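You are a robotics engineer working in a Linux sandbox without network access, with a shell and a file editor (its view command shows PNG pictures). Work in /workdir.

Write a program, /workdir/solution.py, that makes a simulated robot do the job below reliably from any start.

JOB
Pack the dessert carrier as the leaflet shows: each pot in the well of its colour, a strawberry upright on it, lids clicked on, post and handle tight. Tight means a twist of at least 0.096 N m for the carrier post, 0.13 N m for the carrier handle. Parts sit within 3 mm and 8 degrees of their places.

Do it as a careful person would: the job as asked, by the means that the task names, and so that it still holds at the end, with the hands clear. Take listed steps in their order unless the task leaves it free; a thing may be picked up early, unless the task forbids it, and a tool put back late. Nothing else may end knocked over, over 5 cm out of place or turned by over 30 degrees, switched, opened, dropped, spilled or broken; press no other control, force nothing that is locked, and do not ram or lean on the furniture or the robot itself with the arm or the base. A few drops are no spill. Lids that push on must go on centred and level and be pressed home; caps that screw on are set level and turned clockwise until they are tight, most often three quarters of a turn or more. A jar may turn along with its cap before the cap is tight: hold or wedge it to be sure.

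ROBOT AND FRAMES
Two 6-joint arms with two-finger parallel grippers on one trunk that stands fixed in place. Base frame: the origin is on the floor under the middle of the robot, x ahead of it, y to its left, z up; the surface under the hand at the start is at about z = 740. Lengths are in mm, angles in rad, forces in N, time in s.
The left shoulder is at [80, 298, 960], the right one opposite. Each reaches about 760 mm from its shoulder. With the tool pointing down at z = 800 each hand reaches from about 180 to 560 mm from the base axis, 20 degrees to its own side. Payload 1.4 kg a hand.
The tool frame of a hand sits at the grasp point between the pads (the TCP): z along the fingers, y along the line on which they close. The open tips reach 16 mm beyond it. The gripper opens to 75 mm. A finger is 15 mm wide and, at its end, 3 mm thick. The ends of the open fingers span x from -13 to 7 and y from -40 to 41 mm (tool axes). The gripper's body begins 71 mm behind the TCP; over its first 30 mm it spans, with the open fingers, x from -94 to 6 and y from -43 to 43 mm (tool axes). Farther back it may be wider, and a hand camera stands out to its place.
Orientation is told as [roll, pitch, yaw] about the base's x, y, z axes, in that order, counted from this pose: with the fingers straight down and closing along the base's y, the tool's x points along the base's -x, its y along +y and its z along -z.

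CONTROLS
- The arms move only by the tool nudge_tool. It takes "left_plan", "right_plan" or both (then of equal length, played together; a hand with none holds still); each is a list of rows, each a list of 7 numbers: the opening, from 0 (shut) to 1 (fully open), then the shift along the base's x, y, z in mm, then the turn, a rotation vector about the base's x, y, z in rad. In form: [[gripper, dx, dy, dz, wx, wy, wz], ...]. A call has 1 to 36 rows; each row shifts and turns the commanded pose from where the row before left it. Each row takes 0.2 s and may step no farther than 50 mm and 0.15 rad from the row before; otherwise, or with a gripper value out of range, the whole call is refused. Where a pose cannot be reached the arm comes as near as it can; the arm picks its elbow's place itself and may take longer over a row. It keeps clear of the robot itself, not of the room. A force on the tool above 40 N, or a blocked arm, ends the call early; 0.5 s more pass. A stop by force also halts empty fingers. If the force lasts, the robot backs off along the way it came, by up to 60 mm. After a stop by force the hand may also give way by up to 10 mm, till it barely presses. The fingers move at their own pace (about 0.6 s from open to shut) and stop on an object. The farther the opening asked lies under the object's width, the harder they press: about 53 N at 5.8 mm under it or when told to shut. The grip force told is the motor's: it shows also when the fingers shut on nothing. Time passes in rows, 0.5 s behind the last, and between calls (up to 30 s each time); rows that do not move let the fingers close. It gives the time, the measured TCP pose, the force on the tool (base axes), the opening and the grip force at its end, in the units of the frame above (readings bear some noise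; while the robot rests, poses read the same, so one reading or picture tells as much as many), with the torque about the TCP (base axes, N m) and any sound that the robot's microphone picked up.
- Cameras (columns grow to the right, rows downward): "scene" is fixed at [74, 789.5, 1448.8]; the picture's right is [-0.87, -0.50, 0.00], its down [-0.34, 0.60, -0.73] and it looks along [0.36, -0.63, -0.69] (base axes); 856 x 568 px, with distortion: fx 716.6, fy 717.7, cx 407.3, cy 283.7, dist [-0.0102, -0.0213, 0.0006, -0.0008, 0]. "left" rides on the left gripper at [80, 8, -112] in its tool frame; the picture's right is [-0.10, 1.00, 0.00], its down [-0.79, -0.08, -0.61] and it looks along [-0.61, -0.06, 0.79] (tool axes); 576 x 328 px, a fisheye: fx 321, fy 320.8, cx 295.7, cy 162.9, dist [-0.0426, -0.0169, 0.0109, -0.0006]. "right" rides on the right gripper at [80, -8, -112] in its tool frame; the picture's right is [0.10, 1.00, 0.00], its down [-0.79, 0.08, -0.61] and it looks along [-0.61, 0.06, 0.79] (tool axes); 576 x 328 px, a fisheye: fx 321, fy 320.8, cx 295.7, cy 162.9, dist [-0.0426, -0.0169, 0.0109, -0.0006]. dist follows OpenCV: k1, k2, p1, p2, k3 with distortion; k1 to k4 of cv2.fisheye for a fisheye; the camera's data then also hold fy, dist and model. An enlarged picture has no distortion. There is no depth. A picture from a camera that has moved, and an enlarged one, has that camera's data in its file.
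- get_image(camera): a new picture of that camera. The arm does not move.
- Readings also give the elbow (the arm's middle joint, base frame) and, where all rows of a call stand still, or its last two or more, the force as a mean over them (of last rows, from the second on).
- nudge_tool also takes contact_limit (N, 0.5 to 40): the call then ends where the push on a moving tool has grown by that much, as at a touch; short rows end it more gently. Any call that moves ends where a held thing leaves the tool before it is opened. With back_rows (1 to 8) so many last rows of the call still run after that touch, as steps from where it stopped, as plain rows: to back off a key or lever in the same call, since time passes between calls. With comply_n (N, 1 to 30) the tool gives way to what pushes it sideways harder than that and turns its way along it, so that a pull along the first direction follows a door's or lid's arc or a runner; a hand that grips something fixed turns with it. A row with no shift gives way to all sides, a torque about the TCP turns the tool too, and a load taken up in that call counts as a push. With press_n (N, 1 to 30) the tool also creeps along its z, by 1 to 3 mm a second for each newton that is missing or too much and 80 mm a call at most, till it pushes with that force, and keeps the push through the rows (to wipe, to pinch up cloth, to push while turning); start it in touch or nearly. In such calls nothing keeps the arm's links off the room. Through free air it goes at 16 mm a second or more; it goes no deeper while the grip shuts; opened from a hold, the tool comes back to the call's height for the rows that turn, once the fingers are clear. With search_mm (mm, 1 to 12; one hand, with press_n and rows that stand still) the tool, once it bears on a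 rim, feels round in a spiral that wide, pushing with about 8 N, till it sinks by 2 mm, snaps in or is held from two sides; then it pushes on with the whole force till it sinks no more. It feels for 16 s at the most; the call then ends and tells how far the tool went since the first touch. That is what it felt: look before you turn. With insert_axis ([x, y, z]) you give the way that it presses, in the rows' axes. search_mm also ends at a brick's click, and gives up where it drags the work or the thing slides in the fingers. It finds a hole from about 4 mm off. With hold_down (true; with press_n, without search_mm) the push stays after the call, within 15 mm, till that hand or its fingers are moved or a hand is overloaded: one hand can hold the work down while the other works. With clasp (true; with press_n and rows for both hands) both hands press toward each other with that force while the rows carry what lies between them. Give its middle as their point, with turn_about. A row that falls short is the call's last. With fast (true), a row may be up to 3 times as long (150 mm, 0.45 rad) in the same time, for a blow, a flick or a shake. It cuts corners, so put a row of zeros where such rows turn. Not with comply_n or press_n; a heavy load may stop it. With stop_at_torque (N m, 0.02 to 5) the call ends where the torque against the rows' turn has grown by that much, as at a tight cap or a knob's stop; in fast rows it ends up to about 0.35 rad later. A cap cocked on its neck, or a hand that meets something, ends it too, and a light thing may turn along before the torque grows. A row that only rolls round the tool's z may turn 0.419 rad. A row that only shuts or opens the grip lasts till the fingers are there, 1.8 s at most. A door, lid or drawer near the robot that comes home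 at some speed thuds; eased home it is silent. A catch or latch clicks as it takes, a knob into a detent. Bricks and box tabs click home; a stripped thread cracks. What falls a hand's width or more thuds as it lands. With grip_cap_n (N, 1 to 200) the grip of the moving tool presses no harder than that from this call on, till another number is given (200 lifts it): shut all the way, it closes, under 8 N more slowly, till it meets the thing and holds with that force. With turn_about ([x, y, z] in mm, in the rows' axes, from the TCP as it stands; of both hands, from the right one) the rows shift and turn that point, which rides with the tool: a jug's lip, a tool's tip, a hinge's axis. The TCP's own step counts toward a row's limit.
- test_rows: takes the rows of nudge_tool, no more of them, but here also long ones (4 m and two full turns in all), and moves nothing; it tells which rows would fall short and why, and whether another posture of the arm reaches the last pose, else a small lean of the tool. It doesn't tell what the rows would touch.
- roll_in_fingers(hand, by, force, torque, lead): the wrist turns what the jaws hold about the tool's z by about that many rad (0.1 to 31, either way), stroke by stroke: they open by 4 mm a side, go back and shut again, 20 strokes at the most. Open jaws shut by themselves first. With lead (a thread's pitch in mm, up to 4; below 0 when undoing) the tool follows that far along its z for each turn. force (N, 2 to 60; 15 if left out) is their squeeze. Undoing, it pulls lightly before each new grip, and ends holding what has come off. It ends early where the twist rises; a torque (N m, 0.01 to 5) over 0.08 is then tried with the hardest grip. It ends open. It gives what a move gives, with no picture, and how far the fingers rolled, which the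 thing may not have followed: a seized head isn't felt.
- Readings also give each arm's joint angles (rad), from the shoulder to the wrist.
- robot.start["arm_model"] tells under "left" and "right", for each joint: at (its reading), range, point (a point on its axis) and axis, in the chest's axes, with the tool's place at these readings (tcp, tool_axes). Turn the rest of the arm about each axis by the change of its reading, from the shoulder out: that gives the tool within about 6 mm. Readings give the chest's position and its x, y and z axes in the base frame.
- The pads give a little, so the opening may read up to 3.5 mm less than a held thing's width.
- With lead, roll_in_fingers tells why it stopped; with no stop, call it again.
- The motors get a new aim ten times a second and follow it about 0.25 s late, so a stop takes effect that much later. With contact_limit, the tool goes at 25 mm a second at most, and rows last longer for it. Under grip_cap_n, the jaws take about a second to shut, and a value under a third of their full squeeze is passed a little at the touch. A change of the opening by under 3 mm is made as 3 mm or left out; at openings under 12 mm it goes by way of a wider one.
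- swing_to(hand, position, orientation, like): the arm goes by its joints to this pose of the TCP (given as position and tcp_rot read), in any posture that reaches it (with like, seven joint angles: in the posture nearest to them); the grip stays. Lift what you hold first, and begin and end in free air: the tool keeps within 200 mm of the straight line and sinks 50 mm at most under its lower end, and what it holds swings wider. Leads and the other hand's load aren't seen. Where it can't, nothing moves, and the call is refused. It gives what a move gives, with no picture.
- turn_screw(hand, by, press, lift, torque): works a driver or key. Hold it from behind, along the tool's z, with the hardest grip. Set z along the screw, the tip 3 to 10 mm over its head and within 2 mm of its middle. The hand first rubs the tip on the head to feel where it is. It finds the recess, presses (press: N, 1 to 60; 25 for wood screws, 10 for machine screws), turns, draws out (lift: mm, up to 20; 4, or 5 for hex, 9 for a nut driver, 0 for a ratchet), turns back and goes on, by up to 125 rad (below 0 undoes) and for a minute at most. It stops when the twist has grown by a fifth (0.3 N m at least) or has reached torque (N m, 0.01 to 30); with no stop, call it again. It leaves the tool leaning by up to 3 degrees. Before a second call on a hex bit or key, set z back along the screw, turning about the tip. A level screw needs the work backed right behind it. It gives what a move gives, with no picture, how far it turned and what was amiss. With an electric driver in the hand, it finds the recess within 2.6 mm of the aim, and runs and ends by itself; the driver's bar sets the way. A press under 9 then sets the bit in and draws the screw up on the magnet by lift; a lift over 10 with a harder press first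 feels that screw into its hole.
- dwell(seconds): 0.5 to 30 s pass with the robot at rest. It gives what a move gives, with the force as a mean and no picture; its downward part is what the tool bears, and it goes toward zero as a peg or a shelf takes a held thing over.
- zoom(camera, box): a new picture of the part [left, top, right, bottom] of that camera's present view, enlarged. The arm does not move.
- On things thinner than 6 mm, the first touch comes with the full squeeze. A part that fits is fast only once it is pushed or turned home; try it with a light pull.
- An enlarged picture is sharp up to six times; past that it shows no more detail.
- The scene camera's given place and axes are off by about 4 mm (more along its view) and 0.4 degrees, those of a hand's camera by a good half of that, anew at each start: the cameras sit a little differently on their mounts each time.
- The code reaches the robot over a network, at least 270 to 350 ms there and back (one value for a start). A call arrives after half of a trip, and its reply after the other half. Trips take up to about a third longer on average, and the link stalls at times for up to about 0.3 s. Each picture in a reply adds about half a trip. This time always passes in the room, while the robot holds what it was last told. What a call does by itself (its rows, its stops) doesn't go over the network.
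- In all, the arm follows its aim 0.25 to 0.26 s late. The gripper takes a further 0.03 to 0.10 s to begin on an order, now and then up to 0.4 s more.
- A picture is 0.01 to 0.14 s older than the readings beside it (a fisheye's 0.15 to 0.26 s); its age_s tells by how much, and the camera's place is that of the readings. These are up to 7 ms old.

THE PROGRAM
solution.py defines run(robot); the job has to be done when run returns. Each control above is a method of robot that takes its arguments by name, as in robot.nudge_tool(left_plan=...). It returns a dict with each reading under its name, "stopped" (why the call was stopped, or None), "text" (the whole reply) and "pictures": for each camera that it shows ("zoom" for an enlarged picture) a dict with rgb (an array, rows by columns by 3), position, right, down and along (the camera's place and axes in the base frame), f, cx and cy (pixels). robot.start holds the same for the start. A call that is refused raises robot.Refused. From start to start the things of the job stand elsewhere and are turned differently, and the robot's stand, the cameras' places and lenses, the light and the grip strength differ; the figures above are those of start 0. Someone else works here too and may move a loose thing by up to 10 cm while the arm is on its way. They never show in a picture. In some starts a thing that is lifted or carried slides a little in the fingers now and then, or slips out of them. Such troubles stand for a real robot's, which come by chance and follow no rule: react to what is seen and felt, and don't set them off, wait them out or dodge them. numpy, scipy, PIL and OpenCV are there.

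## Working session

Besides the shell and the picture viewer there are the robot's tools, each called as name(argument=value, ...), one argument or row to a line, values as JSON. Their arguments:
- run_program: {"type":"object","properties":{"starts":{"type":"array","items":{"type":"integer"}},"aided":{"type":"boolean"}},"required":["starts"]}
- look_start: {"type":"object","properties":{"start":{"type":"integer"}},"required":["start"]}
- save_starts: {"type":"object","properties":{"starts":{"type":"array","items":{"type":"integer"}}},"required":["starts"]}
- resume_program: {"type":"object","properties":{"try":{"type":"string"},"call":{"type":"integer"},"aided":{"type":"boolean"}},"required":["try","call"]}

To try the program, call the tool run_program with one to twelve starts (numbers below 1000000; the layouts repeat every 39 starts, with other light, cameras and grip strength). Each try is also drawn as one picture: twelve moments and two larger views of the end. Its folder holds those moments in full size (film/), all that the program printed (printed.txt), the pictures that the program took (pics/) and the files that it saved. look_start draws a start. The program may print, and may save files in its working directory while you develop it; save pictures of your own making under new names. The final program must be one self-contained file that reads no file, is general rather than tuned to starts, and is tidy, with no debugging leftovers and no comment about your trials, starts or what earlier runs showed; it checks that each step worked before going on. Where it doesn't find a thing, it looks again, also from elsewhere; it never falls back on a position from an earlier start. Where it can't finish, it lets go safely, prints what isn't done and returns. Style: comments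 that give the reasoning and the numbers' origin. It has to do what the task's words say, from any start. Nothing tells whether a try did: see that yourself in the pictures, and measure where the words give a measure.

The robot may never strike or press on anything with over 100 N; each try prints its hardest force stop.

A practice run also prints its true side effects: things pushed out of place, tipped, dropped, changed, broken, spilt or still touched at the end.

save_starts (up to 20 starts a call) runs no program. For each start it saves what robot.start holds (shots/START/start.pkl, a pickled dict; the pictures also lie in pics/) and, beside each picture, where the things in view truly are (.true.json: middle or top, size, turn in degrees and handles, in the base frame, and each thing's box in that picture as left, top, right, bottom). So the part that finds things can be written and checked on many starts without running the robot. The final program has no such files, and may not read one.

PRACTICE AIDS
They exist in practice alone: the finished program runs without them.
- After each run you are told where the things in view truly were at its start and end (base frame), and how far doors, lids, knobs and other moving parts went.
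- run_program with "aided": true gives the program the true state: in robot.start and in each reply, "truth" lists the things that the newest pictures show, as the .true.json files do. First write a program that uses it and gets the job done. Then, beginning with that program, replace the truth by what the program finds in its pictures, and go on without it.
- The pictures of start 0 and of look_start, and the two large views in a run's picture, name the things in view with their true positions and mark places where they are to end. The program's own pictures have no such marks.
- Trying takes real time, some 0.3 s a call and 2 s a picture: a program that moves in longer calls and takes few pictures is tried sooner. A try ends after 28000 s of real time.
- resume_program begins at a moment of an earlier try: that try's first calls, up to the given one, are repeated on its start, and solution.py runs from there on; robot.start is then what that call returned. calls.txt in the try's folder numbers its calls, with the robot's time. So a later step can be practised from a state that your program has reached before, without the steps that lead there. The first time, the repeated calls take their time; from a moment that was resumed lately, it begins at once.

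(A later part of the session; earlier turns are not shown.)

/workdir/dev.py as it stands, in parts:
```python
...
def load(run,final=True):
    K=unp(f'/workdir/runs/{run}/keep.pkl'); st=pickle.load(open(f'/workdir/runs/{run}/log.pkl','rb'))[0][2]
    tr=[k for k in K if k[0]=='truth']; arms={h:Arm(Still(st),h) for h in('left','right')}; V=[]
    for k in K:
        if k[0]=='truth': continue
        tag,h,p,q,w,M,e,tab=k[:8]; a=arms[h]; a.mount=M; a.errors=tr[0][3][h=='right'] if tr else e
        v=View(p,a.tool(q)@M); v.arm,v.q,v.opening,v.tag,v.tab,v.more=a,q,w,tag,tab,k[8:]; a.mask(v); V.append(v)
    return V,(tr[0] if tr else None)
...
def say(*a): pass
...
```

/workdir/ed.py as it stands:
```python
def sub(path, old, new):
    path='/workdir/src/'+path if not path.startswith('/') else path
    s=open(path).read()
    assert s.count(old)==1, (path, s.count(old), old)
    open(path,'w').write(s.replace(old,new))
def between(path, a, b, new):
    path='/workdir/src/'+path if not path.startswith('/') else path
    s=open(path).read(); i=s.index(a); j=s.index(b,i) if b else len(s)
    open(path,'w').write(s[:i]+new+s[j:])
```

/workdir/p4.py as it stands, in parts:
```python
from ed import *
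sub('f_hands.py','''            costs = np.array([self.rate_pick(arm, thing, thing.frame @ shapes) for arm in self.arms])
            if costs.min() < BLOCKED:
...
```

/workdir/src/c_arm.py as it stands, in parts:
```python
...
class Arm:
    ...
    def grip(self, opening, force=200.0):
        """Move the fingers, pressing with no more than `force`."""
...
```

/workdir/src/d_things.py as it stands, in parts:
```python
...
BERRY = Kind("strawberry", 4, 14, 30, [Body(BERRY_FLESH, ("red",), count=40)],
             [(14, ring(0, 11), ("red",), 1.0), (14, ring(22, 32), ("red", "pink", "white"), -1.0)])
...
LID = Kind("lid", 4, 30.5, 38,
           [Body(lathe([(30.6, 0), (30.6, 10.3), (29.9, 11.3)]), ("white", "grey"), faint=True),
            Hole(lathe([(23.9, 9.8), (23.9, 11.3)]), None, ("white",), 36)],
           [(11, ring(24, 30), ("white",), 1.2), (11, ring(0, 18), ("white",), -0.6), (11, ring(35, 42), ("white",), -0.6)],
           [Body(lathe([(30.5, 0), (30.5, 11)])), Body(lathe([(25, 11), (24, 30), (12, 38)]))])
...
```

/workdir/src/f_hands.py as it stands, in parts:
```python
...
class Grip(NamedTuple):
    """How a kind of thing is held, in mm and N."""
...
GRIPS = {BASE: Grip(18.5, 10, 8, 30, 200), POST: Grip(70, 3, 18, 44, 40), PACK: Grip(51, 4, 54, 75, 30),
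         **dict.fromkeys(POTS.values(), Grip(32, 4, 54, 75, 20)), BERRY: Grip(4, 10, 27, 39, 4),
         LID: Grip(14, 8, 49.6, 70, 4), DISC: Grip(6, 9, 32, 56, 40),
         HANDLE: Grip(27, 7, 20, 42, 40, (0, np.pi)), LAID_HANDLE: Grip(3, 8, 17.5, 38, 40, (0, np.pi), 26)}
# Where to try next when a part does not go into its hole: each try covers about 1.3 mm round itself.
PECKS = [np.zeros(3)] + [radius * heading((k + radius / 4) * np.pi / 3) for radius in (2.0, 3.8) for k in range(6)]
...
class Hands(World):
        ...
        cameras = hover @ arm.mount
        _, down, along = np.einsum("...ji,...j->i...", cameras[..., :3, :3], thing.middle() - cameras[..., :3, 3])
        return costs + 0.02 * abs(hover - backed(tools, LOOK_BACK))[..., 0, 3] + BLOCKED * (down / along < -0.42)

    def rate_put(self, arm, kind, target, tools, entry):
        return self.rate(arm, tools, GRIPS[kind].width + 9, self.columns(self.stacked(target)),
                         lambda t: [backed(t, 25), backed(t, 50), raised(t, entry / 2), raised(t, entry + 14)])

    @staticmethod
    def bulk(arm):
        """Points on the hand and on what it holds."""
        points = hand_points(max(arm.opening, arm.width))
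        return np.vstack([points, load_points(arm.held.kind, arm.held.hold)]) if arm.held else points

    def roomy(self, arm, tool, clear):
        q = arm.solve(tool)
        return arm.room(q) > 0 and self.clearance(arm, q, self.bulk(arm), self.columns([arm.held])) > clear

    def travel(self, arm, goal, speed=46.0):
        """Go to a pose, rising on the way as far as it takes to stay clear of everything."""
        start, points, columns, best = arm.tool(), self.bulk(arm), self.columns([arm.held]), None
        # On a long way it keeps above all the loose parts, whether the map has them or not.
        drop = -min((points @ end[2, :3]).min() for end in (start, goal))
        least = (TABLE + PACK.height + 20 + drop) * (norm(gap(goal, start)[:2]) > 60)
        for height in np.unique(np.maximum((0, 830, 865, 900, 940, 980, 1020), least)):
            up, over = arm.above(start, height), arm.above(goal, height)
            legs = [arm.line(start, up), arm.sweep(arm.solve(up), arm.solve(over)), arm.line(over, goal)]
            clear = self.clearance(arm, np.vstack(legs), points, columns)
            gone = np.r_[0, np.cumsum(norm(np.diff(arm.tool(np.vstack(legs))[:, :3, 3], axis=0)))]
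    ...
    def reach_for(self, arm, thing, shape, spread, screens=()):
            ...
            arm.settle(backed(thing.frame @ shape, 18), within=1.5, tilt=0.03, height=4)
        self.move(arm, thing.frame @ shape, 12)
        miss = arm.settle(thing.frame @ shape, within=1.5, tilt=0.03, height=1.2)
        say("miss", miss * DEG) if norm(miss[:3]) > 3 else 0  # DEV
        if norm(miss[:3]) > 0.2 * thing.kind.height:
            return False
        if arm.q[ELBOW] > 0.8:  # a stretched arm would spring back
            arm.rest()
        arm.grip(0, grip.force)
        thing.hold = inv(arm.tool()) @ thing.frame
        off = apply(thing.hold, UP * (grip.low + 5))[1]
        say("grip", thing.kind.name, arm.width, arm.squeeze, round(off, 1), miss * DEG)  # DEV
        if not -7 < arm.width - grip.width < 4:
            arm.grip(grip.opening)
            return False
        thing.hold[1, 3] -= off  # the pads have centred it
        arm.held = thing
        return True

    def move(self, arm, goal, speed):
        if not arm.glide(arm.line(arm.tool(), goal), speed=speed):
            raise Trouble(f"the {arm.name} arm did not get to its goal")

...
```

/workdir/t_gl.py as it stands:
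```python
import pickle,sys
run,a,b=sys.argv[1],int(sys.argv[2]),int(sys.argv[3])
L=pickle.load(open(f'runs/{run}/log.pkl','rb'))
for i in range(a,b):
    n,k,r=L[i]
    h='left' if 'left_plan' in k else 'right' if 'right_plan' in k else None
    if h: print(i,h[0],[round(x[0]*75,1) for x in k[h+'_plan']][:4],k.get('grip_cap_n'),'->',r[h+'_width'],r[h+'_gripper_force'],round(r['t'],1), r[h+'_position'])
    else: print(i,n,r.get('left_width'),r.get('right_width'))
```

run_program(
  starts=[17,20,25,26,38,28,30],
  aided=true,
)

```text
start 17: the program ran to its end; ended at 368 s after 206 calls; force stops 0; side effects: none; picture: runs/029_start17/film.png
truly, at the start (base frame, mm): carrier base middle [513.0, -55.0, 754.0], turned -102.0 degrees; strawberry fluff pot middle [500.0, 211.0, 770.0], turned -38.0 degrees; small strawberry middle [627.0, 365.0, 755.0], turned -103.0 degrees; lemon fluff pot middle [686.0, 62.0, 770.0], turned -87.0 degrees; small strawberry middle [361.0, 52.0, 755.0], turned -43.0 degrees; chocolate fluff pot middle [680.0, -46.0, 770.0], turned 151.0 degrees; small strawberry middle [539.0, 127.0, 755.0], turned 22.0 degrees; blueberry fluff pot middle [647.0, 141.0, 770.0], turned -85.0 degrees; small strawberry middle [360.0, -28.0, 755.0], turned 107.0 degrees; cool pack middle [537.0, 343.0, 774.0], turned 159.0 degrees; keeper disc middle [669.0, -293.0, 749.0], turned -86.0 degrees; dome lid middle [374.0, -226.0, 759.0], turned -151.0 degrees; dome lid middle [335.0, -105.0, 759.0], turned -164.0 degrees; dome lid middle [483.0, -223.0, 759.0], turned -77.0 degrees; dome lid middle [402.0, -341.0, 759.0], turned -15.0 degrees; carrier post middle [386.0, -444.0, 808.0], turned -108.0 degrees
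truly, at the end (base frame, mm): carrier base middle [513.0, -55.0, 754.0], turned -102.0 degrees; strawberry fluff pot middle [500.0, 211.0, 770.0], turned -38.0 degrees; small strawberry middle [627.0, 365.0, 755.0], turned -103.0 degrees; lemon fluff pot middle [686.0, 62.0, 770.0], turned -87.0 degrees; small strawberry middle [333.0, 44.0, 755.0], turned -42.0 degrees; chocolate fluff pot middle [680.0, -46.0, 770.0], turned 151.0 degrees; small strawberry middle [539.0, 127.0, 755.0], turned 22.0 degrees; blueberry fluff pot middle [647.0, 141.0, 770.0], turned -85.0 degrees; small strawberry middle [360.0, -28.0, 755.0], turned 107.0 degrees; cool pack middle [537.0, 343.0, 774.0], turned 159.0 degrees; keeper disc middle [669.0, -293.0, 749.0], turned -86.0 degrees; dome lid middle [374.0, -226.0, 759.0], turned -151.0 degrees; dome lid middle [335.0, -105.0, 759.0], turned -164.0 degrees; dome lid middle [483.0, -223.0, 759.0], turned -77.0 degrees; dome lid middle [402.0, -340.0, 759.0], turned -16.0 degrees; carrier post middle [386.0, -444.0, 808.0], turned -108.0 degrees
The carrier is packed.
real 301 cpu 33 calls 207 MB 223

start 20: the program ran to its end; ended at 402 s after 230 calls; force stops 0; side effects: none; picture: runs/029_start20/film.png
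truly, at the start (base frame, mm): carrier base middle [513.0, 102.0, 754.0], turned 170.0 degrees; strawberry fluff pot middle [503.0, 381.0, 770.0], turned -51.0 degrees; small strawberry middle [330.0, 180.0, 755.0], turned 125.0 degrees; lemon fluff pot middle [503.0, 271.0, 770.0], turned 26.0 degrees; small strawberry middle [286.0, 448.0, 755.0], turned -101.0 degrees; chocolate fluff pot middle [608.0, 271.0, 770.0], turned -171.0 degrees; small strawberry middle [408.0, 473.0, 755.0], turned 72.0 degrees; blueberry fluff pot middle [607.0, 499.0, 770.0], turned -9.0 degrees; small strawberry middle [338.0, 518.0, 755.0], turned -7.0 degrees; cool pack middle [511.0, 485.0, 774.0], turned -92.0 degrees; keeper disc middle [634.0, -256.0, 749.0], turned -3.0 degrees; dome lid middle [318.0, -71.0, 759.0], turned -171.0 degrees; dome lid middle [332.0, -238.0, 759.0], turned -95.0 degrees; dome lid middle [423.0, -118.0, 759.0], turned 171.0 degrees; dome lid middle [433.0, -217.0, 759.0], turned -85.0 degrees; carrier post middle [314.0, -368.0, 808.0], turned -80.0 degrees
truly, at the end (base frame, mm): carrier base middle [513.0, 102.0, 754.0], turned 170.0 degrees; strawberry fluff pot middle [503.0, 381.0, 770.0], turned -51.0 degrees; small strawberry middle [330.0, 180.0, 755.0], turned 125.0 degrees; lemon fluff pot middle [503.0, 271.0, 770.0], turned 26.0 degrees; small strawberry middle [286.0, 448.0, 755.0], turned -101.0 degrees; chocolate fluff pot middle [608.0, 271.0, 770.0], turned -171.0 degrees; small strawberry middle [408.0, 474.0, 755.0], turned 72.0 degrees; blueberry fluff pot middle [607.0, 499.0, 770.0], turned -9.0 degrees; small strawberry middle [338.0, 519.0, 755.0], turned -8.0 degrees; cool pack middle [511.0, 485.0, 774.0],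 turned -92.0 degrees; keeper disc middle [634.0, -256.0, 749.0], turned -3.0 degrees; dome lid middle [318.0, -71.0, 759.0], turned -171.0 degrees; dome lid middle [332.0, -238.0, 759.0], turned -95.0 degrees; dome lid middle [423.0, -118.0, 759.0], turned 171.0 degrees; dome lid middle [434.0, -217.0, 759.0], turned -86.0 degrees; carrier post middle [314.0, -368.0, 808.0], turned -80.0 degrees
The carrier is packed.
real 321 cpu 36 calls 231 MB 228

start 25: the program ran to its end; ended at 353 s after 205 calls; force stops 0; side effects: none; picture: runs/029_start25/film.png
truly, at the start (base frame, mm): carrier base middle [513.0, -26.0, 754.0], turned -98.0 degrees; strawberry fluff pot middle [670.0, 125.0, 770.0], turned -171.0 degrees; small strawberry middle [344.0, -26.0, 755.0], turned -88.0 degrees; lemon fluff pot middle [662.0, 421.0, 770.0], turned 62.0 degrees; small strawberry middle [485.0, 124.0, 755.0], turned -28.0 degrees; chocolate fluff pot middle [584.0, 155.0, 770.0], turned -72.0 degrees; small strawberry middle [402.0, 421.0, 755.0], turned 156.0 degrees; blueberry fluff pot middle [660.0, 265.0, 770.0], turned 2.0 degrees; small strawberry middle [510.0, 352.0, 755.0], turned 45.0 degrees; cool pack middle [502.0, 269.0, 774.0], turned -91.0 degrees; keeper disc middle [634.0, -275.0, 749.0], turned -90.0 degrees; dome lid middle [355.0, -118.0, 759.0], turned -175.0 degrees; dome lid middle [371.0, -270.0, 759.0], turned 7.0 degrees; dome lid middle [550.0, -542.0, 759.0], turned 144.0 degrees; dome lid middle [463.0, -252.0, 759.0], turned -91.0 degrees; carrier post middle [394.0, -420.0, 808.0], turned -90.0 degrees
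truly, at the end (base frame, mm): carrier base middle [513.0, -26.0, 754.0], turned -98.0 degrees; strawberry fluff pot middle [670.0, 125.0, 770.0], turned -171.0 degrees; small strawberry middle [345.0, -26.0, 755.0], turned -88.0 degrees; lemon fluff pot middle [662.0, 421.0, 770.0], turned 62.0 degrees; small strawberry middle [485.0, 124.0, 755.0], turned -28.0 degrees; chocolate fluff pot middle [584.0, 155.0, 770.0], turned -72.0 degrees; small strawberry middle [500.0, 437.0, 755.0], turned 162.0 degrees; blueberry fluff pot middle [660.0, 265.0, 770.0], turned 2.0 degrees; small strawberry middle [510.0, 352.0, 755.0], turned 45.0 degrees; cool pack middle [502.0, 269.0, 774.0], turned -91.0 degrees; keeper disc middle [634.0, -275.0, 749.0], turned -90.0 degrees; dome lid middle [357.0, -119.0, 759.0], turned -175.0 degrees; dome lid middle [371.0, -270.0, 759.0], turned 7.0 degrees; dome lid middle [550.0, -542.0, 759.0], turned 144.0 degrees; dome lid middle [463.0, -252.0, 759.0], turned -91.0 degrees; carrier post middle [394.0, -420.0, 808.0], turned -90.0 degrees
The carrier is packed.
real 270 cpu 34 calls 206 MB 236

start 26: the program ran to its end; ended at 424 s after 231 calls; force stops 0; side effects: none; picture: runs/029_start26/film.png
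truly, at the start (base frame, mm): carrier base middle [469.0, 92.0, 754.0], turned -90.0 degrees; strawberry fluff pot middle [505.0, 248.0, 770.0], turned 123.0 degrees; small strawberry middle [534.0, 463.0, 755.0], turned -117.0 degrees; lemon fluff pot middle [320.0, 182.0, 770.0], turned -142.0 degrees; small strawberry middle [593.0, 258.0, 755.0], turned 73.0 degrees; chocolate fluff pot middle [434.0, 336.0, 770.0], turned 3.0 degrees; small strawberry middle [634.0, 155.0, 755.0], turned -77.0 degrees; blueberry fluff pot middle [607.0, 402.0, 770.0], turned -89.0 degrees; small strawberry middle [283.0, 342.0, 755.0], turned 29.0 degrees; cool pack middle [606.0, 511.0, 774.0], turned 113.0 degrees; keeper disc middle [567.0, -106.0, 749.0], turned 88.0 degrees; dome lid middle [315.0, -2.0, 759.0], turned -30.0 degrees; dome lid middle [334.0, -118.0, 759.0], turned 42.0 degrees; dome lid middle [433.0, -86.0, 759.0], turned -94.0 degrees; dome lid middle [359.0, -347.0, 759.0], turned -88.0 degrees; carrier post middle [318.0, -260.0, 808.0], turned -90.0 degrees
truly, at the end (base frame, mm): carrier base middle [469.0, 92.0, 754.0], turned -90.0 degrees; strawberry fluff pot middle [505.0, 248.0, 770.0], turned 123.0 degrees; lemon fluff pot middle [320.0, 182.0, 770.0], turned -142.0 degrees; small strawberry middle [593.0, 258.0, 755.0], turned 73.0 degrees; chocolate fluff pot middle [434.0, 336.0, 770.0], turned 3.0 degrees; small strawberry middle [634.0, 155.0, 755.0], turned -77.0 degrees; blueberry fluff pot middle [607.0, 402.0, 770.0], turned -89.0 degrees; small strawberry middle [283.0, 342.0, 755.0], turned 28.0 degrees; cool pack middle [606.0, 511.0, 774.0], turned 113.0 degrees; keeper disc middle [567.0, -106.0, 749.0], turned 88.0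 degrees; dome lid middle [316.0, -3.0, 759.0], turned -29.0 degrees; dome lid middle [334.0, -118.0, 759.0], turned 42.0 degrees; dome lid middle [433.0, -86.0, 759.0], turned -94.0 degrees; dome lid middle [359.0, -347.0, 759.0], turned -88.0 degrees; carrier post middle [318.0, -260.0, 808.0], turned -90.0 degrees; carrier handle middle [552.0, -301.0, 751.0], turned -40.0 degrees
The carrier is packed.
real 337 cpu 35 calls 232 MB 224

start 38: the program ran to its end; ended at 398 s after 222 calls; force stops 0; side effects: fc berry0 broken; picture: runs/029_start38/film.png
truly, at the start (base frame, mm): carrier base middle [424.0, -100.0, 754.0], turned -90.0 degrees; strawberry fluff pot middle [505.0, 161.0, 770.0], turned 10.0 degrees; small strawberry middle [425.0, 375.0, 755.0], turned -113.0 degrees; lemon fluff pot middle [582.0, -42.0, 770.0], turned -128.0 degrees; small strawberry middle [403.0, 121.0, 755.0], turned -126.0 degrees; chocolate fluff pot middle [658.0, 201.0, 770.0], turned 22.0 degrees; small strawberry middle [311.0, 366.0, 755.0], turned -140.0 degrees; blueberry fluff pot middle [522.0, 49.0, 770.0], turned 102.0 degrees; small strawberry middle [445.0, 56.0, 755.0], turned 162.0 degrees; cool pack middle [415.0, 293.0, 774.0], turned 23.0 degrees; keeper disc middle [534.0, -344.0, 749.0], turned -92.0 degrees; dome lid middle [291.0, -283.0, 759.0], turned -167.0 degrees; dome lid middle [353.0, -384.0, 759.0], turned -101.0 degrees; dome lid middle [381.0, -284.0, 759.0], turned -79.0 degrees; dome lid middle [270.0, -95.0, 759.0], turned 55.0 degrees; carrier post middle [386.0, -492.0, 808.0], turned -103.0 degrees
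truly, at the end (base frame, mm): carrier base middle [424.0, -100.0, 754.0], turned -90.0 degrees; strawberry fluff pot middle [505.0, 161.0, 770.0], turned 10.0 degrees; lemon fluff pot middle [582.0, -42.0, 770.0], turned -128.0 degrees; small strawberry middle [404.0, 119.0, 755.0], turned -125.0 degrees; chocolate fluff pot middle [658.0, 201.0, 770.0], turned 22.0 degrees; small strawberry middle [311.0, 366.0, 755.0], turned -140.0 degrees; blueberry fluff pot middle [522.0, 49.0, 770.0], turned 102.0 degrees; small strawberry middle [445.0, 56.0, 755.0], turned 162.0 degrees; cool pack middle [415.0, 293.0, 774.0], turned 23.0 degrees; keeper disc middle [534.0, -344.0, 749.0], turned -92.0 degrees; dome lid middle [291.0, -283.0, 759.0], turned -167.0 degrees; dome lid middle [353.0, -384.0, 759.0], turned -101.0 degrees; dome lid middle [382.0, -284.0, 759.0], turned -78.0 degrees; dome lid middle [270.0, -95.0, 759.0], turned 55.0 degrees; carrier post middle [386.0, -492.0, 808.0], turned -103.0 degrees; carrier handle middle [459.0, -515.0, 759.0], turned -100.0 degrees
The carrier is packed.
real 293 cpu 33 calls 223 MB 230

start 28: the program ran to its end; ended at 392 s after 227 calls; force stops 0; side effects: fc berry2 broken; picture: runs/029_start28/film.png
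truly, at the start (base frame, mm): carrier base middle [482.0, 88.0, 754.0], turned -97.0 degrees; strawberry fluff pot middle [496.0, 269.0, 770.0], turned 127.0 degrees; small strawberry middle [455.0, 525.0, 755.0], turned -117.0 degrees; lemon fluff pot middle [312.0, 193.0, 770.0], turned -163.0 degrees; small strawberry middle [723.0, 416.0, 755.0], turned -151.0 degrees; chocolate fluff pot middle [640.0, 316.0, 770.0], turned -163.0 degrees; small strawberry middle [328.0, 55.0, 755.0], turned -127.0 degrees; blueberry fluff pot middle [512.0, 432.0, 770.0], turned 86.0 degrees; small strawberry middle [286.0, 407.0, 761.0], turned 9.0 degrees; cool pack middle [663.0, 189.0, 774.0], turned -22.0 degrees; keeper disc middle [593.0, -117.0, 749.0], turned -92.0 degrees; dome lid middle [302.0, -45.0, 759.0], turned 52.0 degrees; dome lid middle [432.0, -392.0, 759.0], turned 140.0 degrees; dome lid middle [442.0, -162.0, 759.0], turned -162.0 degrees; dome lid middle [326.0, -166.0, 759.0], turned 179.0 degrees; carrier post middle [344.0, -270.0, 808.0], turned -90.0 degrees
truly, at the end (base frame, mm): carrier base middle [482.0, 88.0, 754.0], turned -97.0 degrees; strawberry fluff pot middle [496.0, 269.0, 770.0], turned 127.0 degrees; small strawberry middle [456.0, 525.0, 755.0], turned -115.0 degrees; lemon fluff pot middle [312.0, 193.0, 770.0], turned -163.0 degrees; small strawberry middle [723.0, 416.0, 755.0], turned -151.0 degrees; chocolate fluff pot middle [640.0, 316.0, 770.0], turned -163.0 degrees; small strawberry middle [327.0, 55.0, 755.0], turned -128.0 degrees; blueberry fluff pot middle [512.0, 432.0, 770.0], turned 86.0 degrees; small strawberry middle [286.0, 407.0, 761.0], turned 9.0 degrees; cool pack middle [663.0, 189.0, 774.0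], turned -22.0 degrees; keeper disc middle [593.0, -117.0, 749.0], turned -92.0 degrees; dome lid middle [302.0, -45.0, 759.0], turned 52.0 degrees; dome lid middle [433.0, -393.0, 759.0], turned 139.0 degrees; dome lid middle [442.0, -162.0, 759.0], turned -162.0 degrees; dome lid middle [326.0, -166.0, 759.0], turned 179.0 degrees; carrier post middle [344.0, -270.0, 808.0], turned -90.0 degrees
The carrier is packed.
real 315 cpu 35 calls 228 MB 224

start 30: the program ran to its end; ended at 404 s after 234 calls; force stops 0; side effects: none; picture: runs/029_start30/film.png
truly, at the start (base frame, mm): carrier base middle [429.0, 33.0, 754.0], turned -91.0 degrees; strawberry fluff pot middle [378.0, 553.0, 770.0], turned -102.0 degrees; small strawberry middle [356.0, 477.0, 755.0], turned 144.0 degrees; lemon fluff pot middle [654.0, 370.0, 770.0], turned 11.0 degrees; small strawberry middle [410.0, 403.0, 755.0], turned 19.0 degrees; chocolate fluff pot middle [568.0, 207.0, 770.0], turned 136.0 degrees; small strawberry middle [410.0, 264.0, 755.0], turned 166.0 degrees; blueberry fluff pot middle [425.0, 184.0, 770.0], turned -24.0 degrees; small strawberry middle [550.0, 409.0, 755.0], turned 1.0 degrees; cool pack middle [475.0, 508.0, 774.0], turned -125.0 degrees; keeper disc middle [536.0, -165.0, 749.0], turned -89.0 degrees; dome lid middle [275.0, 55.0, 759.0], turned 6.0 degrees; dome lid middle [380.0, -428.0, 759.0], turned -19.0 degrees; dome lid middle [350.0, -144.0, 759.0], turned -111.0 degrees; dome lid middle [270.0, -37.0, 759.0], turned -21.0 degrees; carrier post middle [294.0, -320.0, 808.0], turned -90.0 degrees
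truly, at the end (base frame, mm): carrier base middle [429.0, 33.0, 754.0], turned -91.0 degrees; strawberry fluff pot middle [378.0, 553.0, 770.0], turned -102.0 degrees; small strawberry middle [356.0, 477.0, 755.0], turned 144.0 degrees; lemon fluff pot middle [654.0, 370.0, 770.0], turned 11.0 degrees; small strawberry middle [411.0, 401.0, 755.0], turned 19.0 degrees; chocolate fluff pot middle [568.0, 207.0, 770.0], turned 136.0 degrees; small strawberry middle [411.0, 264.0, 755.0], turned 167.0 degrees; blueberry fluff pot middle [425.0, 184.0, 770.0], turned -24.0 degrees; small strawberry middle [550.0, 409.0, 755.0], turned 1.0 degrees; cool pack middle [475.0, 508.0, 774.0], turned -125.0 degrees; keeper disc middle [536.0, -165.0, 749.0], turned -89.0 degrees; dome lid middle [275.0, 55.0, 759.0], turned 6.0 degrees; dome lid middle [381.0, -427.0, 759.0], turned -19.0 degrees; dome lid middle [350.0, -144.0, 759.0], turned -111.0 degrees; dome lid middle [270.0, -37.0, 759.0], turned -21.0 degrees; carrier post middle [294.0, -320.0, 808.0], turned -90.0 degrees
The carrier is packed.
real 304 cpu 33 calls 235 MB 224
```

```bash
cd /workdir && for s in 17 20 25 26 38 28 30; do echo "== $s"; grep -E ' E pos' runs/029_start$s/dev.txt | awk '{printf "%s>%s%s ", $4,$5, ($6==""?"":"("$6")")}'; echo; grep -E ' E cap str' runs/029_start$s/dev.txt | awk '{printf "%s(%s) ", $6,$7}'; echo;  grep -E ' E cap lid' runs/029_start$s/dev.txt | awk '{printf "%s ", $7}'; echo; done
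```

```text
== 17
39.7>39.9/0.1 39.1>39.1/0.0 38.5>38.0/0.0 37.9>38.0/0.0 37.3>37.0/0.2 36.7>37.0/0.0 36.1>35.9/0.0 35.5>35.1/0.1 34.9>35.1/0.1 34.3>34.0/0.0 33.7>34.0/0.1 33.1>33.0/0.0 32.5>31.9/0.0 31.9>31.9/0.2 31.3>31.1/0.1 30.7>31.1/0.0 30.1>30.0/0.0 29.5>29.0/0.1 28.9>29.0/0.1 28.3>27.9/0.0 27.7>27.9/0.1 27.1>27.1/0.0 
27.1/2.6(27.1/2.3) 27.3/2.1(27.3/1.3) 27.5/0.9(27.5/1.2) 26.2/4.5(26.2/4.8) 26.2/4.7(26.2/5.3) 26.7/2.4(26.7/2.8) 27.1/2.3(27.1/2.1) 27.3/1.6(27.3/1.3) 27.5/2.0(27.5/1.0) 26.2/3.9(26.2/4.2) 26.2/5.1(26.2/4.9) 26.7/3.2(26.7/3.4) 27.1/1.9(27.1/1.9) 26.7/3.2(26.7/3.7) 26.5/3.8(26.5/4.3) 26.9/3.1(26.9/3.0) 27.3/2.2(27.3/1.7) 27.3/1.4(27.3/1.8) 26.2/5.0(26.2/4.7) 26.0/4.7(26.0/5.1) 
48.1/6.4 49.1/5.0 49.6/3.2 50.0/2.8 50.4/1.9 50.6/1.5 50.0/2.6 49.6/3.5 
== 20
29.8>30.4/0.1 29.2>29.2/1.1 28.6>28.8/2.3(28.8/2.0) 28.6>27.2/5.4(27.2/5.5) 29.2>29.6/0.4 28.6>28.8/1.2 28.1>28.4/2.6(28.4/2.5) 28.2>27.2/6.1(27.2/6.4) 28.8>28.8/1.2 28.2>27.2/5.8(27.2/5.6) 28.8>28.8/1.3(28.8/2.1) 28.4>27.2/5.4(27.2/5.7) 29.0>27.6/5.7(27.6/4.6) 29.6>29.6/0.7 29.0>28.8/1.6(28.8/1.9) 28.6>27.2/5.2(27.2/5.6) 29.2>29.6/0.6 28.6>28.8/1.0 28.0>28.4/2.7(28.4/2.5) 28.1>27.2/7.0(27.2/6.3) 28.7>27.6/5.2(27.6/5.2) 29.3>29.6/0.7 
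25.2/2.4(25.2/2.4) 25.6/2.0(25.6/1.6) 25.6/1.9(25.6/1.2) 24.8/4.2(24.8/4.0) 25.2/2.7(25.2/3.2) 25.2/2.3(25.2/1.4) 25.6/1.4(25.6/1.2) 26.0/1.1(26.0/1.4) 25.2/2.3(25.2/2.8) 24.8/2.8(24.8/3.6) 26.0/0.9(26.0/0.7) 26.4/0.6(26.4/0.6) 24.0/8.0(24.0/6.0) 24.4/3.1(24.4/3.3) 24.8/2.1(24.8/2.1) 25.2/1.5(25.2/1.5) 25.6/1.6(25.6/1.0) 24.8/2.0(24.8/2.4) 25.2/2.0(25.2/1.4) 24.8/2.4(24.8/2.2) 
48.4/6.3 49.2/3.8 49.6/3.1 48.4/5.4 48.0/6.3 48.8/5.1 49.6/2.9 49.2/4.1 
== 25
39.7>40.0/0.0 39.1>39.1/0.2 38.5>38.0/0.2 37.9>38.0/0.0 37.3>37.1/0.1 36.7>37.1/0.2 36.1>36.0/0.0 35.5>34.9/0.1 34.9>34.9/0.1 34.3>34.0/0.0 33.7>34.0/0.0 33.1>32.9/0.0 32.5>32.0/0.1 31.9>32.0/0.1 31.3>31.0/0.0 30.7>31.0/0.0 30.1>30.1/0.0 29.5>29.0/0.1 28.9>29.0/0.1 28.3>28.1/0.0 27.7>28.1/0.1 27.1>27.0/0.0 
26.6/3.4(26.6/3.5) 27.2/2.1(27.2/2.6) 26.8/3.7(26.8/3.3) 27.9/1.0(27.9/1.5) 26.6/3.7(26.6/4.1) 27.0/2.7(27.0/2.9) 26.6/3.9(26.6/3.2) 27.7/1.0(27.7/0.8) 28.1/0.4(28.1/0.2) 26.6/3.4(26.6/3.7) 27.0/2.2(27.0/2.7) 27.4/1.2(27.4/1.7) 27.5/1.2(27.5/1.0) 27.7/0.9(27.7/0.2) 27.9/0.6(27.9/0.5) 26.6/3.5(26.6/3.6) 26.5/4.5(26.5/4.5) 26.8/2.3(26.8/2.4) 28.1/0.8(28.1/0.9) 26.6/2.8(26.6/3.6) 
49.1/4.0 49.7/3.1 50.0/2.5 49.0/4.2 49.5/3.7 49.9/2.2 50.2/1.7 50.4/1.2 
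== 26
29.6>29.4/0.7 29.0>29.4/0.4 28.4>28.7/1.8(28.7/2.4) 28.1>28.3/2.9(28.3/2.7) 28.4>28.3/2.1(28.3/1.9) 28.2>27.3/6.3(27.3/6.3) 28.8>27.3/6.0(27.3/6.0) 29.4>29.4/0.2 28.8>28.7/1.4(28.7/1.8) 28.4>27.3/6.5(27.3/6.5) 29.0>29.4/0.8 28.4>28.7/2.4(28.7/1.4) 28.4>27.3/6.2(27.3/6.0) 29.0>29.4/0.8 28.4>28.7/1.6(28.7/2.3) 28.0>28.3/3.0(28.3/2.8) 28.3>28.7/2.0(28.7/2.0) 28.1>27.3/6.8(27.3/6.9) 28.7>27.3/6.0(27.3/5.7) 29.3>29.4/0.6 28.7>28.7/1.6(28.7/1.4) 28.4>27.3/6.0(27.3/6.1) 
24.8/5.3(24.8/4.5) 25.2/2.8(25.2/3.2) 25.5/1.7(25.5/2.2) 25.9/0.9(25.9/1.5) 24.8/5.2(24.8/5.4) 24.5/5.1(24.5/5.6) 25.2/3.2(25.2/3.7) 26.2/0.5(26.2/0.9) 26.2/0.8(26.2/0.4) 24.8/3.2(24.8/4.0) 24.8/5.0(24.8/4.4) 25.9/1.0(25.9/1.5) 25.5/2.6(25.5/2.7) 24.8/3.8(24.8/3.8) 24.8/4.2(24.8/4.4) 24.5/4.9(24.5/5.0) 25.2/3.1(25.2/3.4) 26.2/0.7(26.2/0.9) 26.2/0.9(26.2/0.5) 24.8/3.9(24.8/3.8) 
49.0/3.7 49.3/2.4 49.7/1.9 49.0/2.8 48.6/3.6 50.0/1.2 49.3/2.6 49.7/2.0 
== 38
27.4>26.3/6.4(26.3/7.0) 28.0>26.5/5.3(26.5/5.3) 28.6>28.6/0.2 28.0>27.9/1.3(27.9/1.2) 27.5>26.4/5.6(26.4/6.0) 28.1>27.8/0.0 27.5>27.8/0.2 26.9>26.8/0.1 26.3>26.8/0.0 25.7>25.7/0.3 25.1>25.0/1.1 24.6>23.5/6.2(23.5/5.8) 25.2>25.5/0.2 24.6>25.0/0.2 24.0>24.1/0.0 23.4>23.1/1.1 22.8>23.1/0.0 22.2>22.4/1.5(22.4/1.8) 21.8>21.8/2.8(21.8/2.8) 22.0>22.2/1.8(22.2/1.8) 21.7>20.9/6.7(20.9/6.7) 22.3>22.2/1.7(22.2/1.7) 
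26.1/3.7(26.1/3.5) 26.5/2.3(26.5/2.0) 26.8/1.7(26.8/1.9) 25.7/5.7(25.7/5.0) 26.9/0.8(26.9/1.1) 26.4/3.1(26.4/2.7) 26.7/1.9(26.7/1.8) 26.9/0.6(26.9/1.3) 25.7/4.6(25.7/5.4) 26.3/3.5(26.3/3.7) 26.7/2.5(26.7/2.1) 26.9/1.7(26.9/1.6) 27.0/0.9(27.0/1.3) 27.2/0.7(27.2/0.6) 26.0/4.0(26.0/4.0) 25.7/4.6(25.7/5.4) 26.3/2.3(26.3/3.4) 25.0/9.9(23.9/6.6) 25.2/1.8(25.2/2.3) 25.4/1.2(25.4/0.8) 
48.1/3.6 48.6/3.0 48.9/2.2 48.5/3.2 48.1/3.1 47.8/4.0 49.1/1.7 47.8/4.5 
== 28
25.6>24.6/6.1(24.6/6.5) 26.2>25.9/1.5(25.9/1.3) 25.8>25.0/6.0(25.0/5.9) 26.4>26.9/0.4 25.8>25.0/5.6(25.0/6.5) 26.4>26.9/0.5 25.8>26.2/0.0 25.2>25.3/0.1 24.6>24.3/0.1 24.0>24.3/0.0 23.4>23.4/0.7 22.8>22.7/2.2(22.7/2.5) 22.7>22.7/0.0 22.1>21.8/0.0 21.5>21.8/0.0 20.9>20.8/1.2 20.4>20.5/2.7(20.5/2.7) 20.5>20.8/1.5(20.8/2.1) 20.1>20.2/3.1(20.5/3.4) 20.4>20.8/0.0 19.8>19.8/0.1 19.2>19.2/2.0(19.2/1.8) 
27.8/3.7(27.8/4.0) 28.2/2.0(28.2/2.4) 28.5/1.9(28.5/2.0) 27.5/4.9(27.5/4.9) 28.2/3.3(28.2/2.9) 27.8/4.1(27.8/3.5) 28.5/2.6(28.5/2.8) 28.8/1.2(28.8/1.9) 27.5/4.5(27.5/4.5) 27.5/4.5(27.5/5.1) 28.2/3.7(28.2/2.9) 28.5/1.8(28.5/2.2) 28.8/1.8(28.8/1.3) 29.1/0.9(29.1/1.0) 27.8/3.6(27.8/4.3) 27.8/4.4(27.8/4.0) 28.2/2.7(28.2/2.7) 28.8/2.0(28.8/2.0) 28.2/3.0(28.2/2.9) 28.8/1.6(28.8/1.8) 
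49.6/4.1 50.9/1.6 48.3/5.8 48.6/5.4 50.2/2.4 49.3/4.3 49.9/2.9 48.6/5.4 
== 30
27.3>26.0/5.6(26.0/5.5) 27.9>28.2/0.0 27.3>27.3/1.9(27.3/1.8) 27.1>26.0/5.6(26.0/6.0) 27.7>28.2/0.6 27.1>27.3/1.3(27.3/1.8) 26.6>27.0/3.2(27.0/2.7) 27.0>27.3/1.9(27.3/2.6) 26.7>26.7/2.9(26.7/3.1) 27.0>27.3/1.9(27.3/2.2) 26.7>26.7/2.9(26.7/3.1) 27.0>27.3/2.1(27.3/1.7) 26.8>26.0/5.2(26.0/5.6) 27.4>27.3/1.7(27.3/1.9) 27.1>26.0/5.7(26.0/5.5) 27.7>28.2/0.0 27.1>27.6/1.3(27.6/1.3) 26.6>27.0/2.5(27.0/2.4) 26.7>25.7/7.1(25.7/7.0) 27.3>27.3/2.1(27.3/2.0) 27.2>27.6/1.5(27.6/1.8) 26.8>27.0/2.2(27.0/2.4) 
24.8/4.7(24.8/5.1) 26.0/2.0(26.0/1.7) 25.4/2.9(25.4/2.4) 25.7/1.8(25.7/2.0) 24.8/5.5(24.8/5.3) 25.4/3.3(25.4/3.5) 25.7/2.0(25.7/2.1) 26.0/1.3(26.0/1.6) 26.4/1.2(26.4/1.0) 26.4/0.7(26.4/0.1) 26.4/0.6(26.4/0.6) 25.1/2.8(25.1/3.1) 25.7/2.9(25.7/1.8) 23.6/14.7(23.9/5.5) 23.9/5.4(23.2/5.2) 23.9/3.7(23.9/3.1) 24.2/2.5(24.2/2.3) 23.9/2.9(23.9/3.6) 23.6/3.6(23.6/3.4) 24.2/2.5(24.2/3.3) 
50.8/2.2 50.8/1.2 50.5/2.4 50.8/2.3 48.7/7.1 50.5/2.3 49.6/4.3 50.2/3.3 
```

```bash
cd /workdir && python3 - <<'E'
import pickle,re
for s in (38,28,30,20):
    L=pickle.load(open(f'runs/029_start{s}/log.pkl','rb'))
    for l in open(f'runs/029_start{s}/dev.txt'):
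        if 'EXP' in l:
            n=int(l.split()[0]); r=L[n][2]; print(s,l.strip(),r['left_position'])
    print([ (t['name'],t['centre'],t['size']) for t in L[-1][2].get('truth',[]) if 'small' in t['name']])
E
python3 t_gl.py 029_start38 60 80 | cut -c1-70
```

```text
38 59 EXP pos 26.8 [426.9, 376.6, 757.4]
38 124 EXP cap strawberry 26.5 [404.6, 116.0, 758.9]
38 195 EXP cap lid 48.5 [258.5, 406.9, 1020.3]
[('small strawberry', [404.0, 119.0, 755.0], [27.0, 28.0, 30.0]), ('small strawberry', [311.0, 366.0, 755.0], [27.0, 28.0, 30.0]), ('small strawberry', [445.0, 56.0, 755.0], [27.0, 28.0, 30.0])]
28 60 EXP pos 25.0 [326.4, 50.8, 759.5]
28 127 EXP cap strawberry 28.2 [456.5, 527.0, 760.3]
28 200 EXP cap lid 49.6 [258.1, 401.8, 1017.7]
[('small strawberry', [456.0, 525.0, 755.0], [27.0, 28.0, 30.0]), ('small strawberry', [723.0, 416.0, 755.0], [27.0, 28.0, 30.0]), ('small strawberry', [327.0, 55.0, 755.0], [27.0, 28.0, 30.0]), ('small strawberry', [286.0, 407.0, 761.0], [27.0, 28.0, 30.0])]
30 58 EXP pos 26.7 [411.9, 400.9, 756.5]
30 132 EXP cap strawberry 24.5 [409.6, 265.3, 757.4]
30 207 EXP cap lid 51.1 [258.7, 402.3, 1019.1]
[('small strawberry', [356.0, 477.0, 755.0], [27.0, 28.0, 30.0]), ('small strawberry', [411.0, 401.0, 755.0], [27.0, 28.0, 30.0]), ('small strawberry', [411.0, 264.0, 755.0], [27.0, 28.0, 30.0]), ('small strawberry', [550.0, 409.0, 755.0], [27.0, 28.0, 30.0])]
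20 59 EXP pos 29.2 [406.5, 475.6, 761.1]
20 130 EXP cap strawberry 25.6 [335.6, 521.2, 760.4]
20 203 EXP cap lid 48.4 [255.7, 404.4, 1018.5]
[('small strawberry', [330.0, 180.0, 755.0], [27.0, 28.0, 30.0]), ('small strawberry', [286.0, 448.0, 755.0], [27.0, 28.0, 30.0]), ('small strawberry', [408.0, 474.0, 755.0], [27.0, 28.0, 30.0]), ('small strawberry', [338.0, 519.0, 755.0], [27.0, 28.0, 30.0])]
60 l [32.4] 200 -> 32.8 0.0 155.1 [427.0, 376.9, 757.3]
61 l [27.4] None -> 26.3 6.4 156.6 [427.1, 376.6, 757.3]
62 l [27.4, 27.4] None -> 26.3 7.0 157.9 [427.1, 377.2, 757.4]
63 l [np.float64(33.0)] 200 -> 33.3 0.0 159.2 [427.1, 377.2, 757.4]
64 l [np.float64(28.0)] None -> 26.5 5.3 160.3 [427.2, 377.2, 757.5]
65 l [np.float64(28.0), np.float64(28.0)] None -> 26.5 5.3 161.6 [427.
66 l [np.float64(33.6)] 200 -> 33.5 0.0 162.7 [427.3, 377.3, 757.5]
67 l [np.float64(28.6)] None -> 28.6 0.2 163.9 [427.1, 376.9, 757.5]
68 l [np.float64(33.0)] 200 -> 32.6 0.1 165.2 [427.0, 376.9, 757.6]
69 l [np.float64(28.0)] None -> 27.9 1.3 166.5 [426.9, 377.4, 757.6]
70 l [np.float64(28.0), np.float64(28.0)] None -> 27.9 1.2 167.8 [427.
71 l [np.float64(32.5)] 200 -> 32.9 0.0 169.0 [427.2, 376.9, 757.7]
72 l [np.float64(27.5)] None -> 26.4 5.6 170.2 [427.1, 377.1, 757.7]
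73 l [np.float64(27.5), np.float64(27.5)] None -> 26.4 6.0 171.5 [427.
74 l [np.float64(33.1)] 200 -> 33.4 0.0 172.8 [427.9, 376.7, 757.9]
75 l [np.float64(28.1)] None -> 27.8 0.0 174.5 [427.8, 377.1, 757.9]
76 l [np.float64(32.5)] 200 -> 32.8 0.0 175.8 [427.9, 377.0, 757.9]
77 l [np.float64(27.5)] None -> 27.8 0.2 177.2 [428.1, 376.8, 758.0]
78 l [np.float64(31.9)] 200 -> 31.9 0.0 178.4 [428.2, 376.7, 758.0]
79 l [np.float64(26.9)] None -> 26.8 0.1 179.7 [428.2, 377.0, 758.1]
```

```bash
cd /workdir && cp -r src src_bak19 && python3 - <<'E'
from ed import *
sub('f_hands.py','''BERRY: Grip(4, 10, 27, 39, 4),
         LID: Grip(14, 8, 49.6, 70, 4),''','''BERRY: Grip(4, 10, 27, 39, 1),
         LID: Grip(14, 8, 49.6, 70, 1),''')
sub('f_hands.py','''# Where to try next when''','''# Under the lowest cap the fingers shut slowly enough not to dent fruit, and stop at anything from 0.5 to 5.5 N.
# Under 2 N a thing swivels between them, and over 4.6 N a lid is too oval for its pot.
SQUEEZES = {BERRY: (1.9, np.inf), LID: (1.9, 4.6)}
# Where to try next when''')
sub('f_hands.py','''        arm.grip(0, grip.force)
        thing.hold = inv''','''        self.pinch(arm, thing.kind)
        thing.hold = inv''')
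sub('f_hands.py','''    def move(self, arm, goal, speed):''','''    @staticmethod
    def pinch(arm, kind):
        """Shut the fingers on a thing; where they stop depends on where they set out, so a poor squeeze is tried anew."""
        grip, (least, most) = GRIPS[kind], SQUEEZES.get(kind, (0, np.inf))
        arm.grip(0, grip.force)
        for wider in (9.0, 9.9, 10.8, 9.45):
            say("pinch", arm.width, arm.squeeze) if kind in SQUEEZES else 0  # DEV
            if least <= arm.squeeze <= most or arm.width < grip.width - 7:
                break
            arm.grip(grip.width + wider)
            arm.grip(0, grip.force)

    def move(self, arm, goal, speed):''')
E
ls runs | grep -E "^02[4-9]|016_start33" | tr '\n' ' '; sed -n 1,30p dv.py; cat t_site.py | head -30
```

```text
016_start33 024_start40 024_start44 024_start49 024_start51 024_start54 024_start58 024_start62 024_start67 025_start40 025_start41 025_start44 025_start45 025_start46 025_start47 025_start48 025_start49 025_start62 025_start69 026_start1 026_start11 026_start13 026_start14 026_start16 026_start18 026_start21 026_start4 026_start6 026_start7 027_start0 027_start1 027_start13 027_start2 027_start3 027_start4 027_start5 027_start6 027_start7 027_start8 028_start22 028_start24 028_start27 028_start29 028_start31 028_start32 028_start34 028_start35 028_start36 028_start37 029_start17 029_start20 029_start25 029_start26 029_start28 029_start30 029_start38 import json,pickle,numpy as np,cv2
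def truth(s):
    T={}
    for c in ('scene','left','right'):
        for t in json.load(open(f'shots/{s}/pics/000_{c}.true.json'))['things']:
            T[(t['name'],tuple(t['centre']))]=t
    return list(T.values())
def start(s): return pickle.load(open(f'shots/{s}/start.pkl','rb'))
def proj(p,X):
    X=np.asarray(X,float)-np.array(p['position'])
    x,y,z=X@np.array(p['right']),X@np.array(p['down']),X@np.array(p['along'])
    m=p.get('model'); d=p.get('dist')
    if m=='fisheye':
        r=np.hypot(x,y); th=np.arctan2(r,z); t2=th*th
        k=th*(1+t2*(d[0]+t2*(d[1]+t2*(d[2]+t2*d[3]))))/np.maximum(r,1e-9); u,v=x*k,y*k
    else:
        u,v=x/z,y/z
        if m:
            r2=u*u+v*v; k=1+r2*(d[0]+r2*(d[1]+r2*d[4]))
            u,v=u*k+2*d[2]*u*v+d[3]*(r2+2*u*u),v*k+d[2]*(r2+2*v*v)+2*d[3]*u*v
    return np.stack([p['cx']+p['f']*u,p['cy']+p.get('fy',p['f'])*v],-1)
def top(p,z=740,x0=100,x1=950,y0=-800,y1=800,res=2.5):
    xs=np.arange(x1,x0,-res); ys=np.arange(y1,y0,-res)
    G=np.stack(list(np.meshgrid(xs,ys,indexing='ij'))+[np.full((len(xs),len(ys)),z)],-1)
    uv=proj(p,G).astype(np.float32)
    return cv2.remap(p['rgb'][...,::-1].copy(),uv[...,0],uv[...,1],cv2.INTER_LINEAR)
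exec(open('dev.py').read()); import dv; say=print; keep=lambda*a:0
def rebuild(run):
    V,_=load(run); V=[v for v in V if 'survey' in v.tag]; st=pickle.load(open(f'runs/{run}/log.pkl','rb'))[0][2]
    W=Packer(Still(st)); W.arms=[[v.arm for v in V if v.arm.name==n][0] for n in('left','right')]
    for v in V: v.classify(v.tab)
    W.base=Thing(BASE,max(W.spot_base(V),key=lambda o:o[0])[1],0)
    for v in V: W.note_bare(v)
    for v in V: W.observe(v)
    W.map_scenery(); return W,V
if __name__=='__main__':
  ims=[]
  for r in sys.argv[1:]:
    W,V=rebuild(r); t=time.time(); sh,sw,bl=W.base_site(); print(time.time()-t)
    im=np.zeros((*GRID.shape[:2],3),np.uint8); im[W.table_top()]=(170,140,110); im[W.scenery==0]=(0,0,200)
    for c in W.columns(): im[beside(GRID,c)<0]=(0,200,0)
    im[abs(beside(GRID,sw[-1]))<3]=255
    ims.append(cv2.resize(im[::-1,::-1],None,fx=1.3,fy=1.3))
  sheet(ims,3)
```

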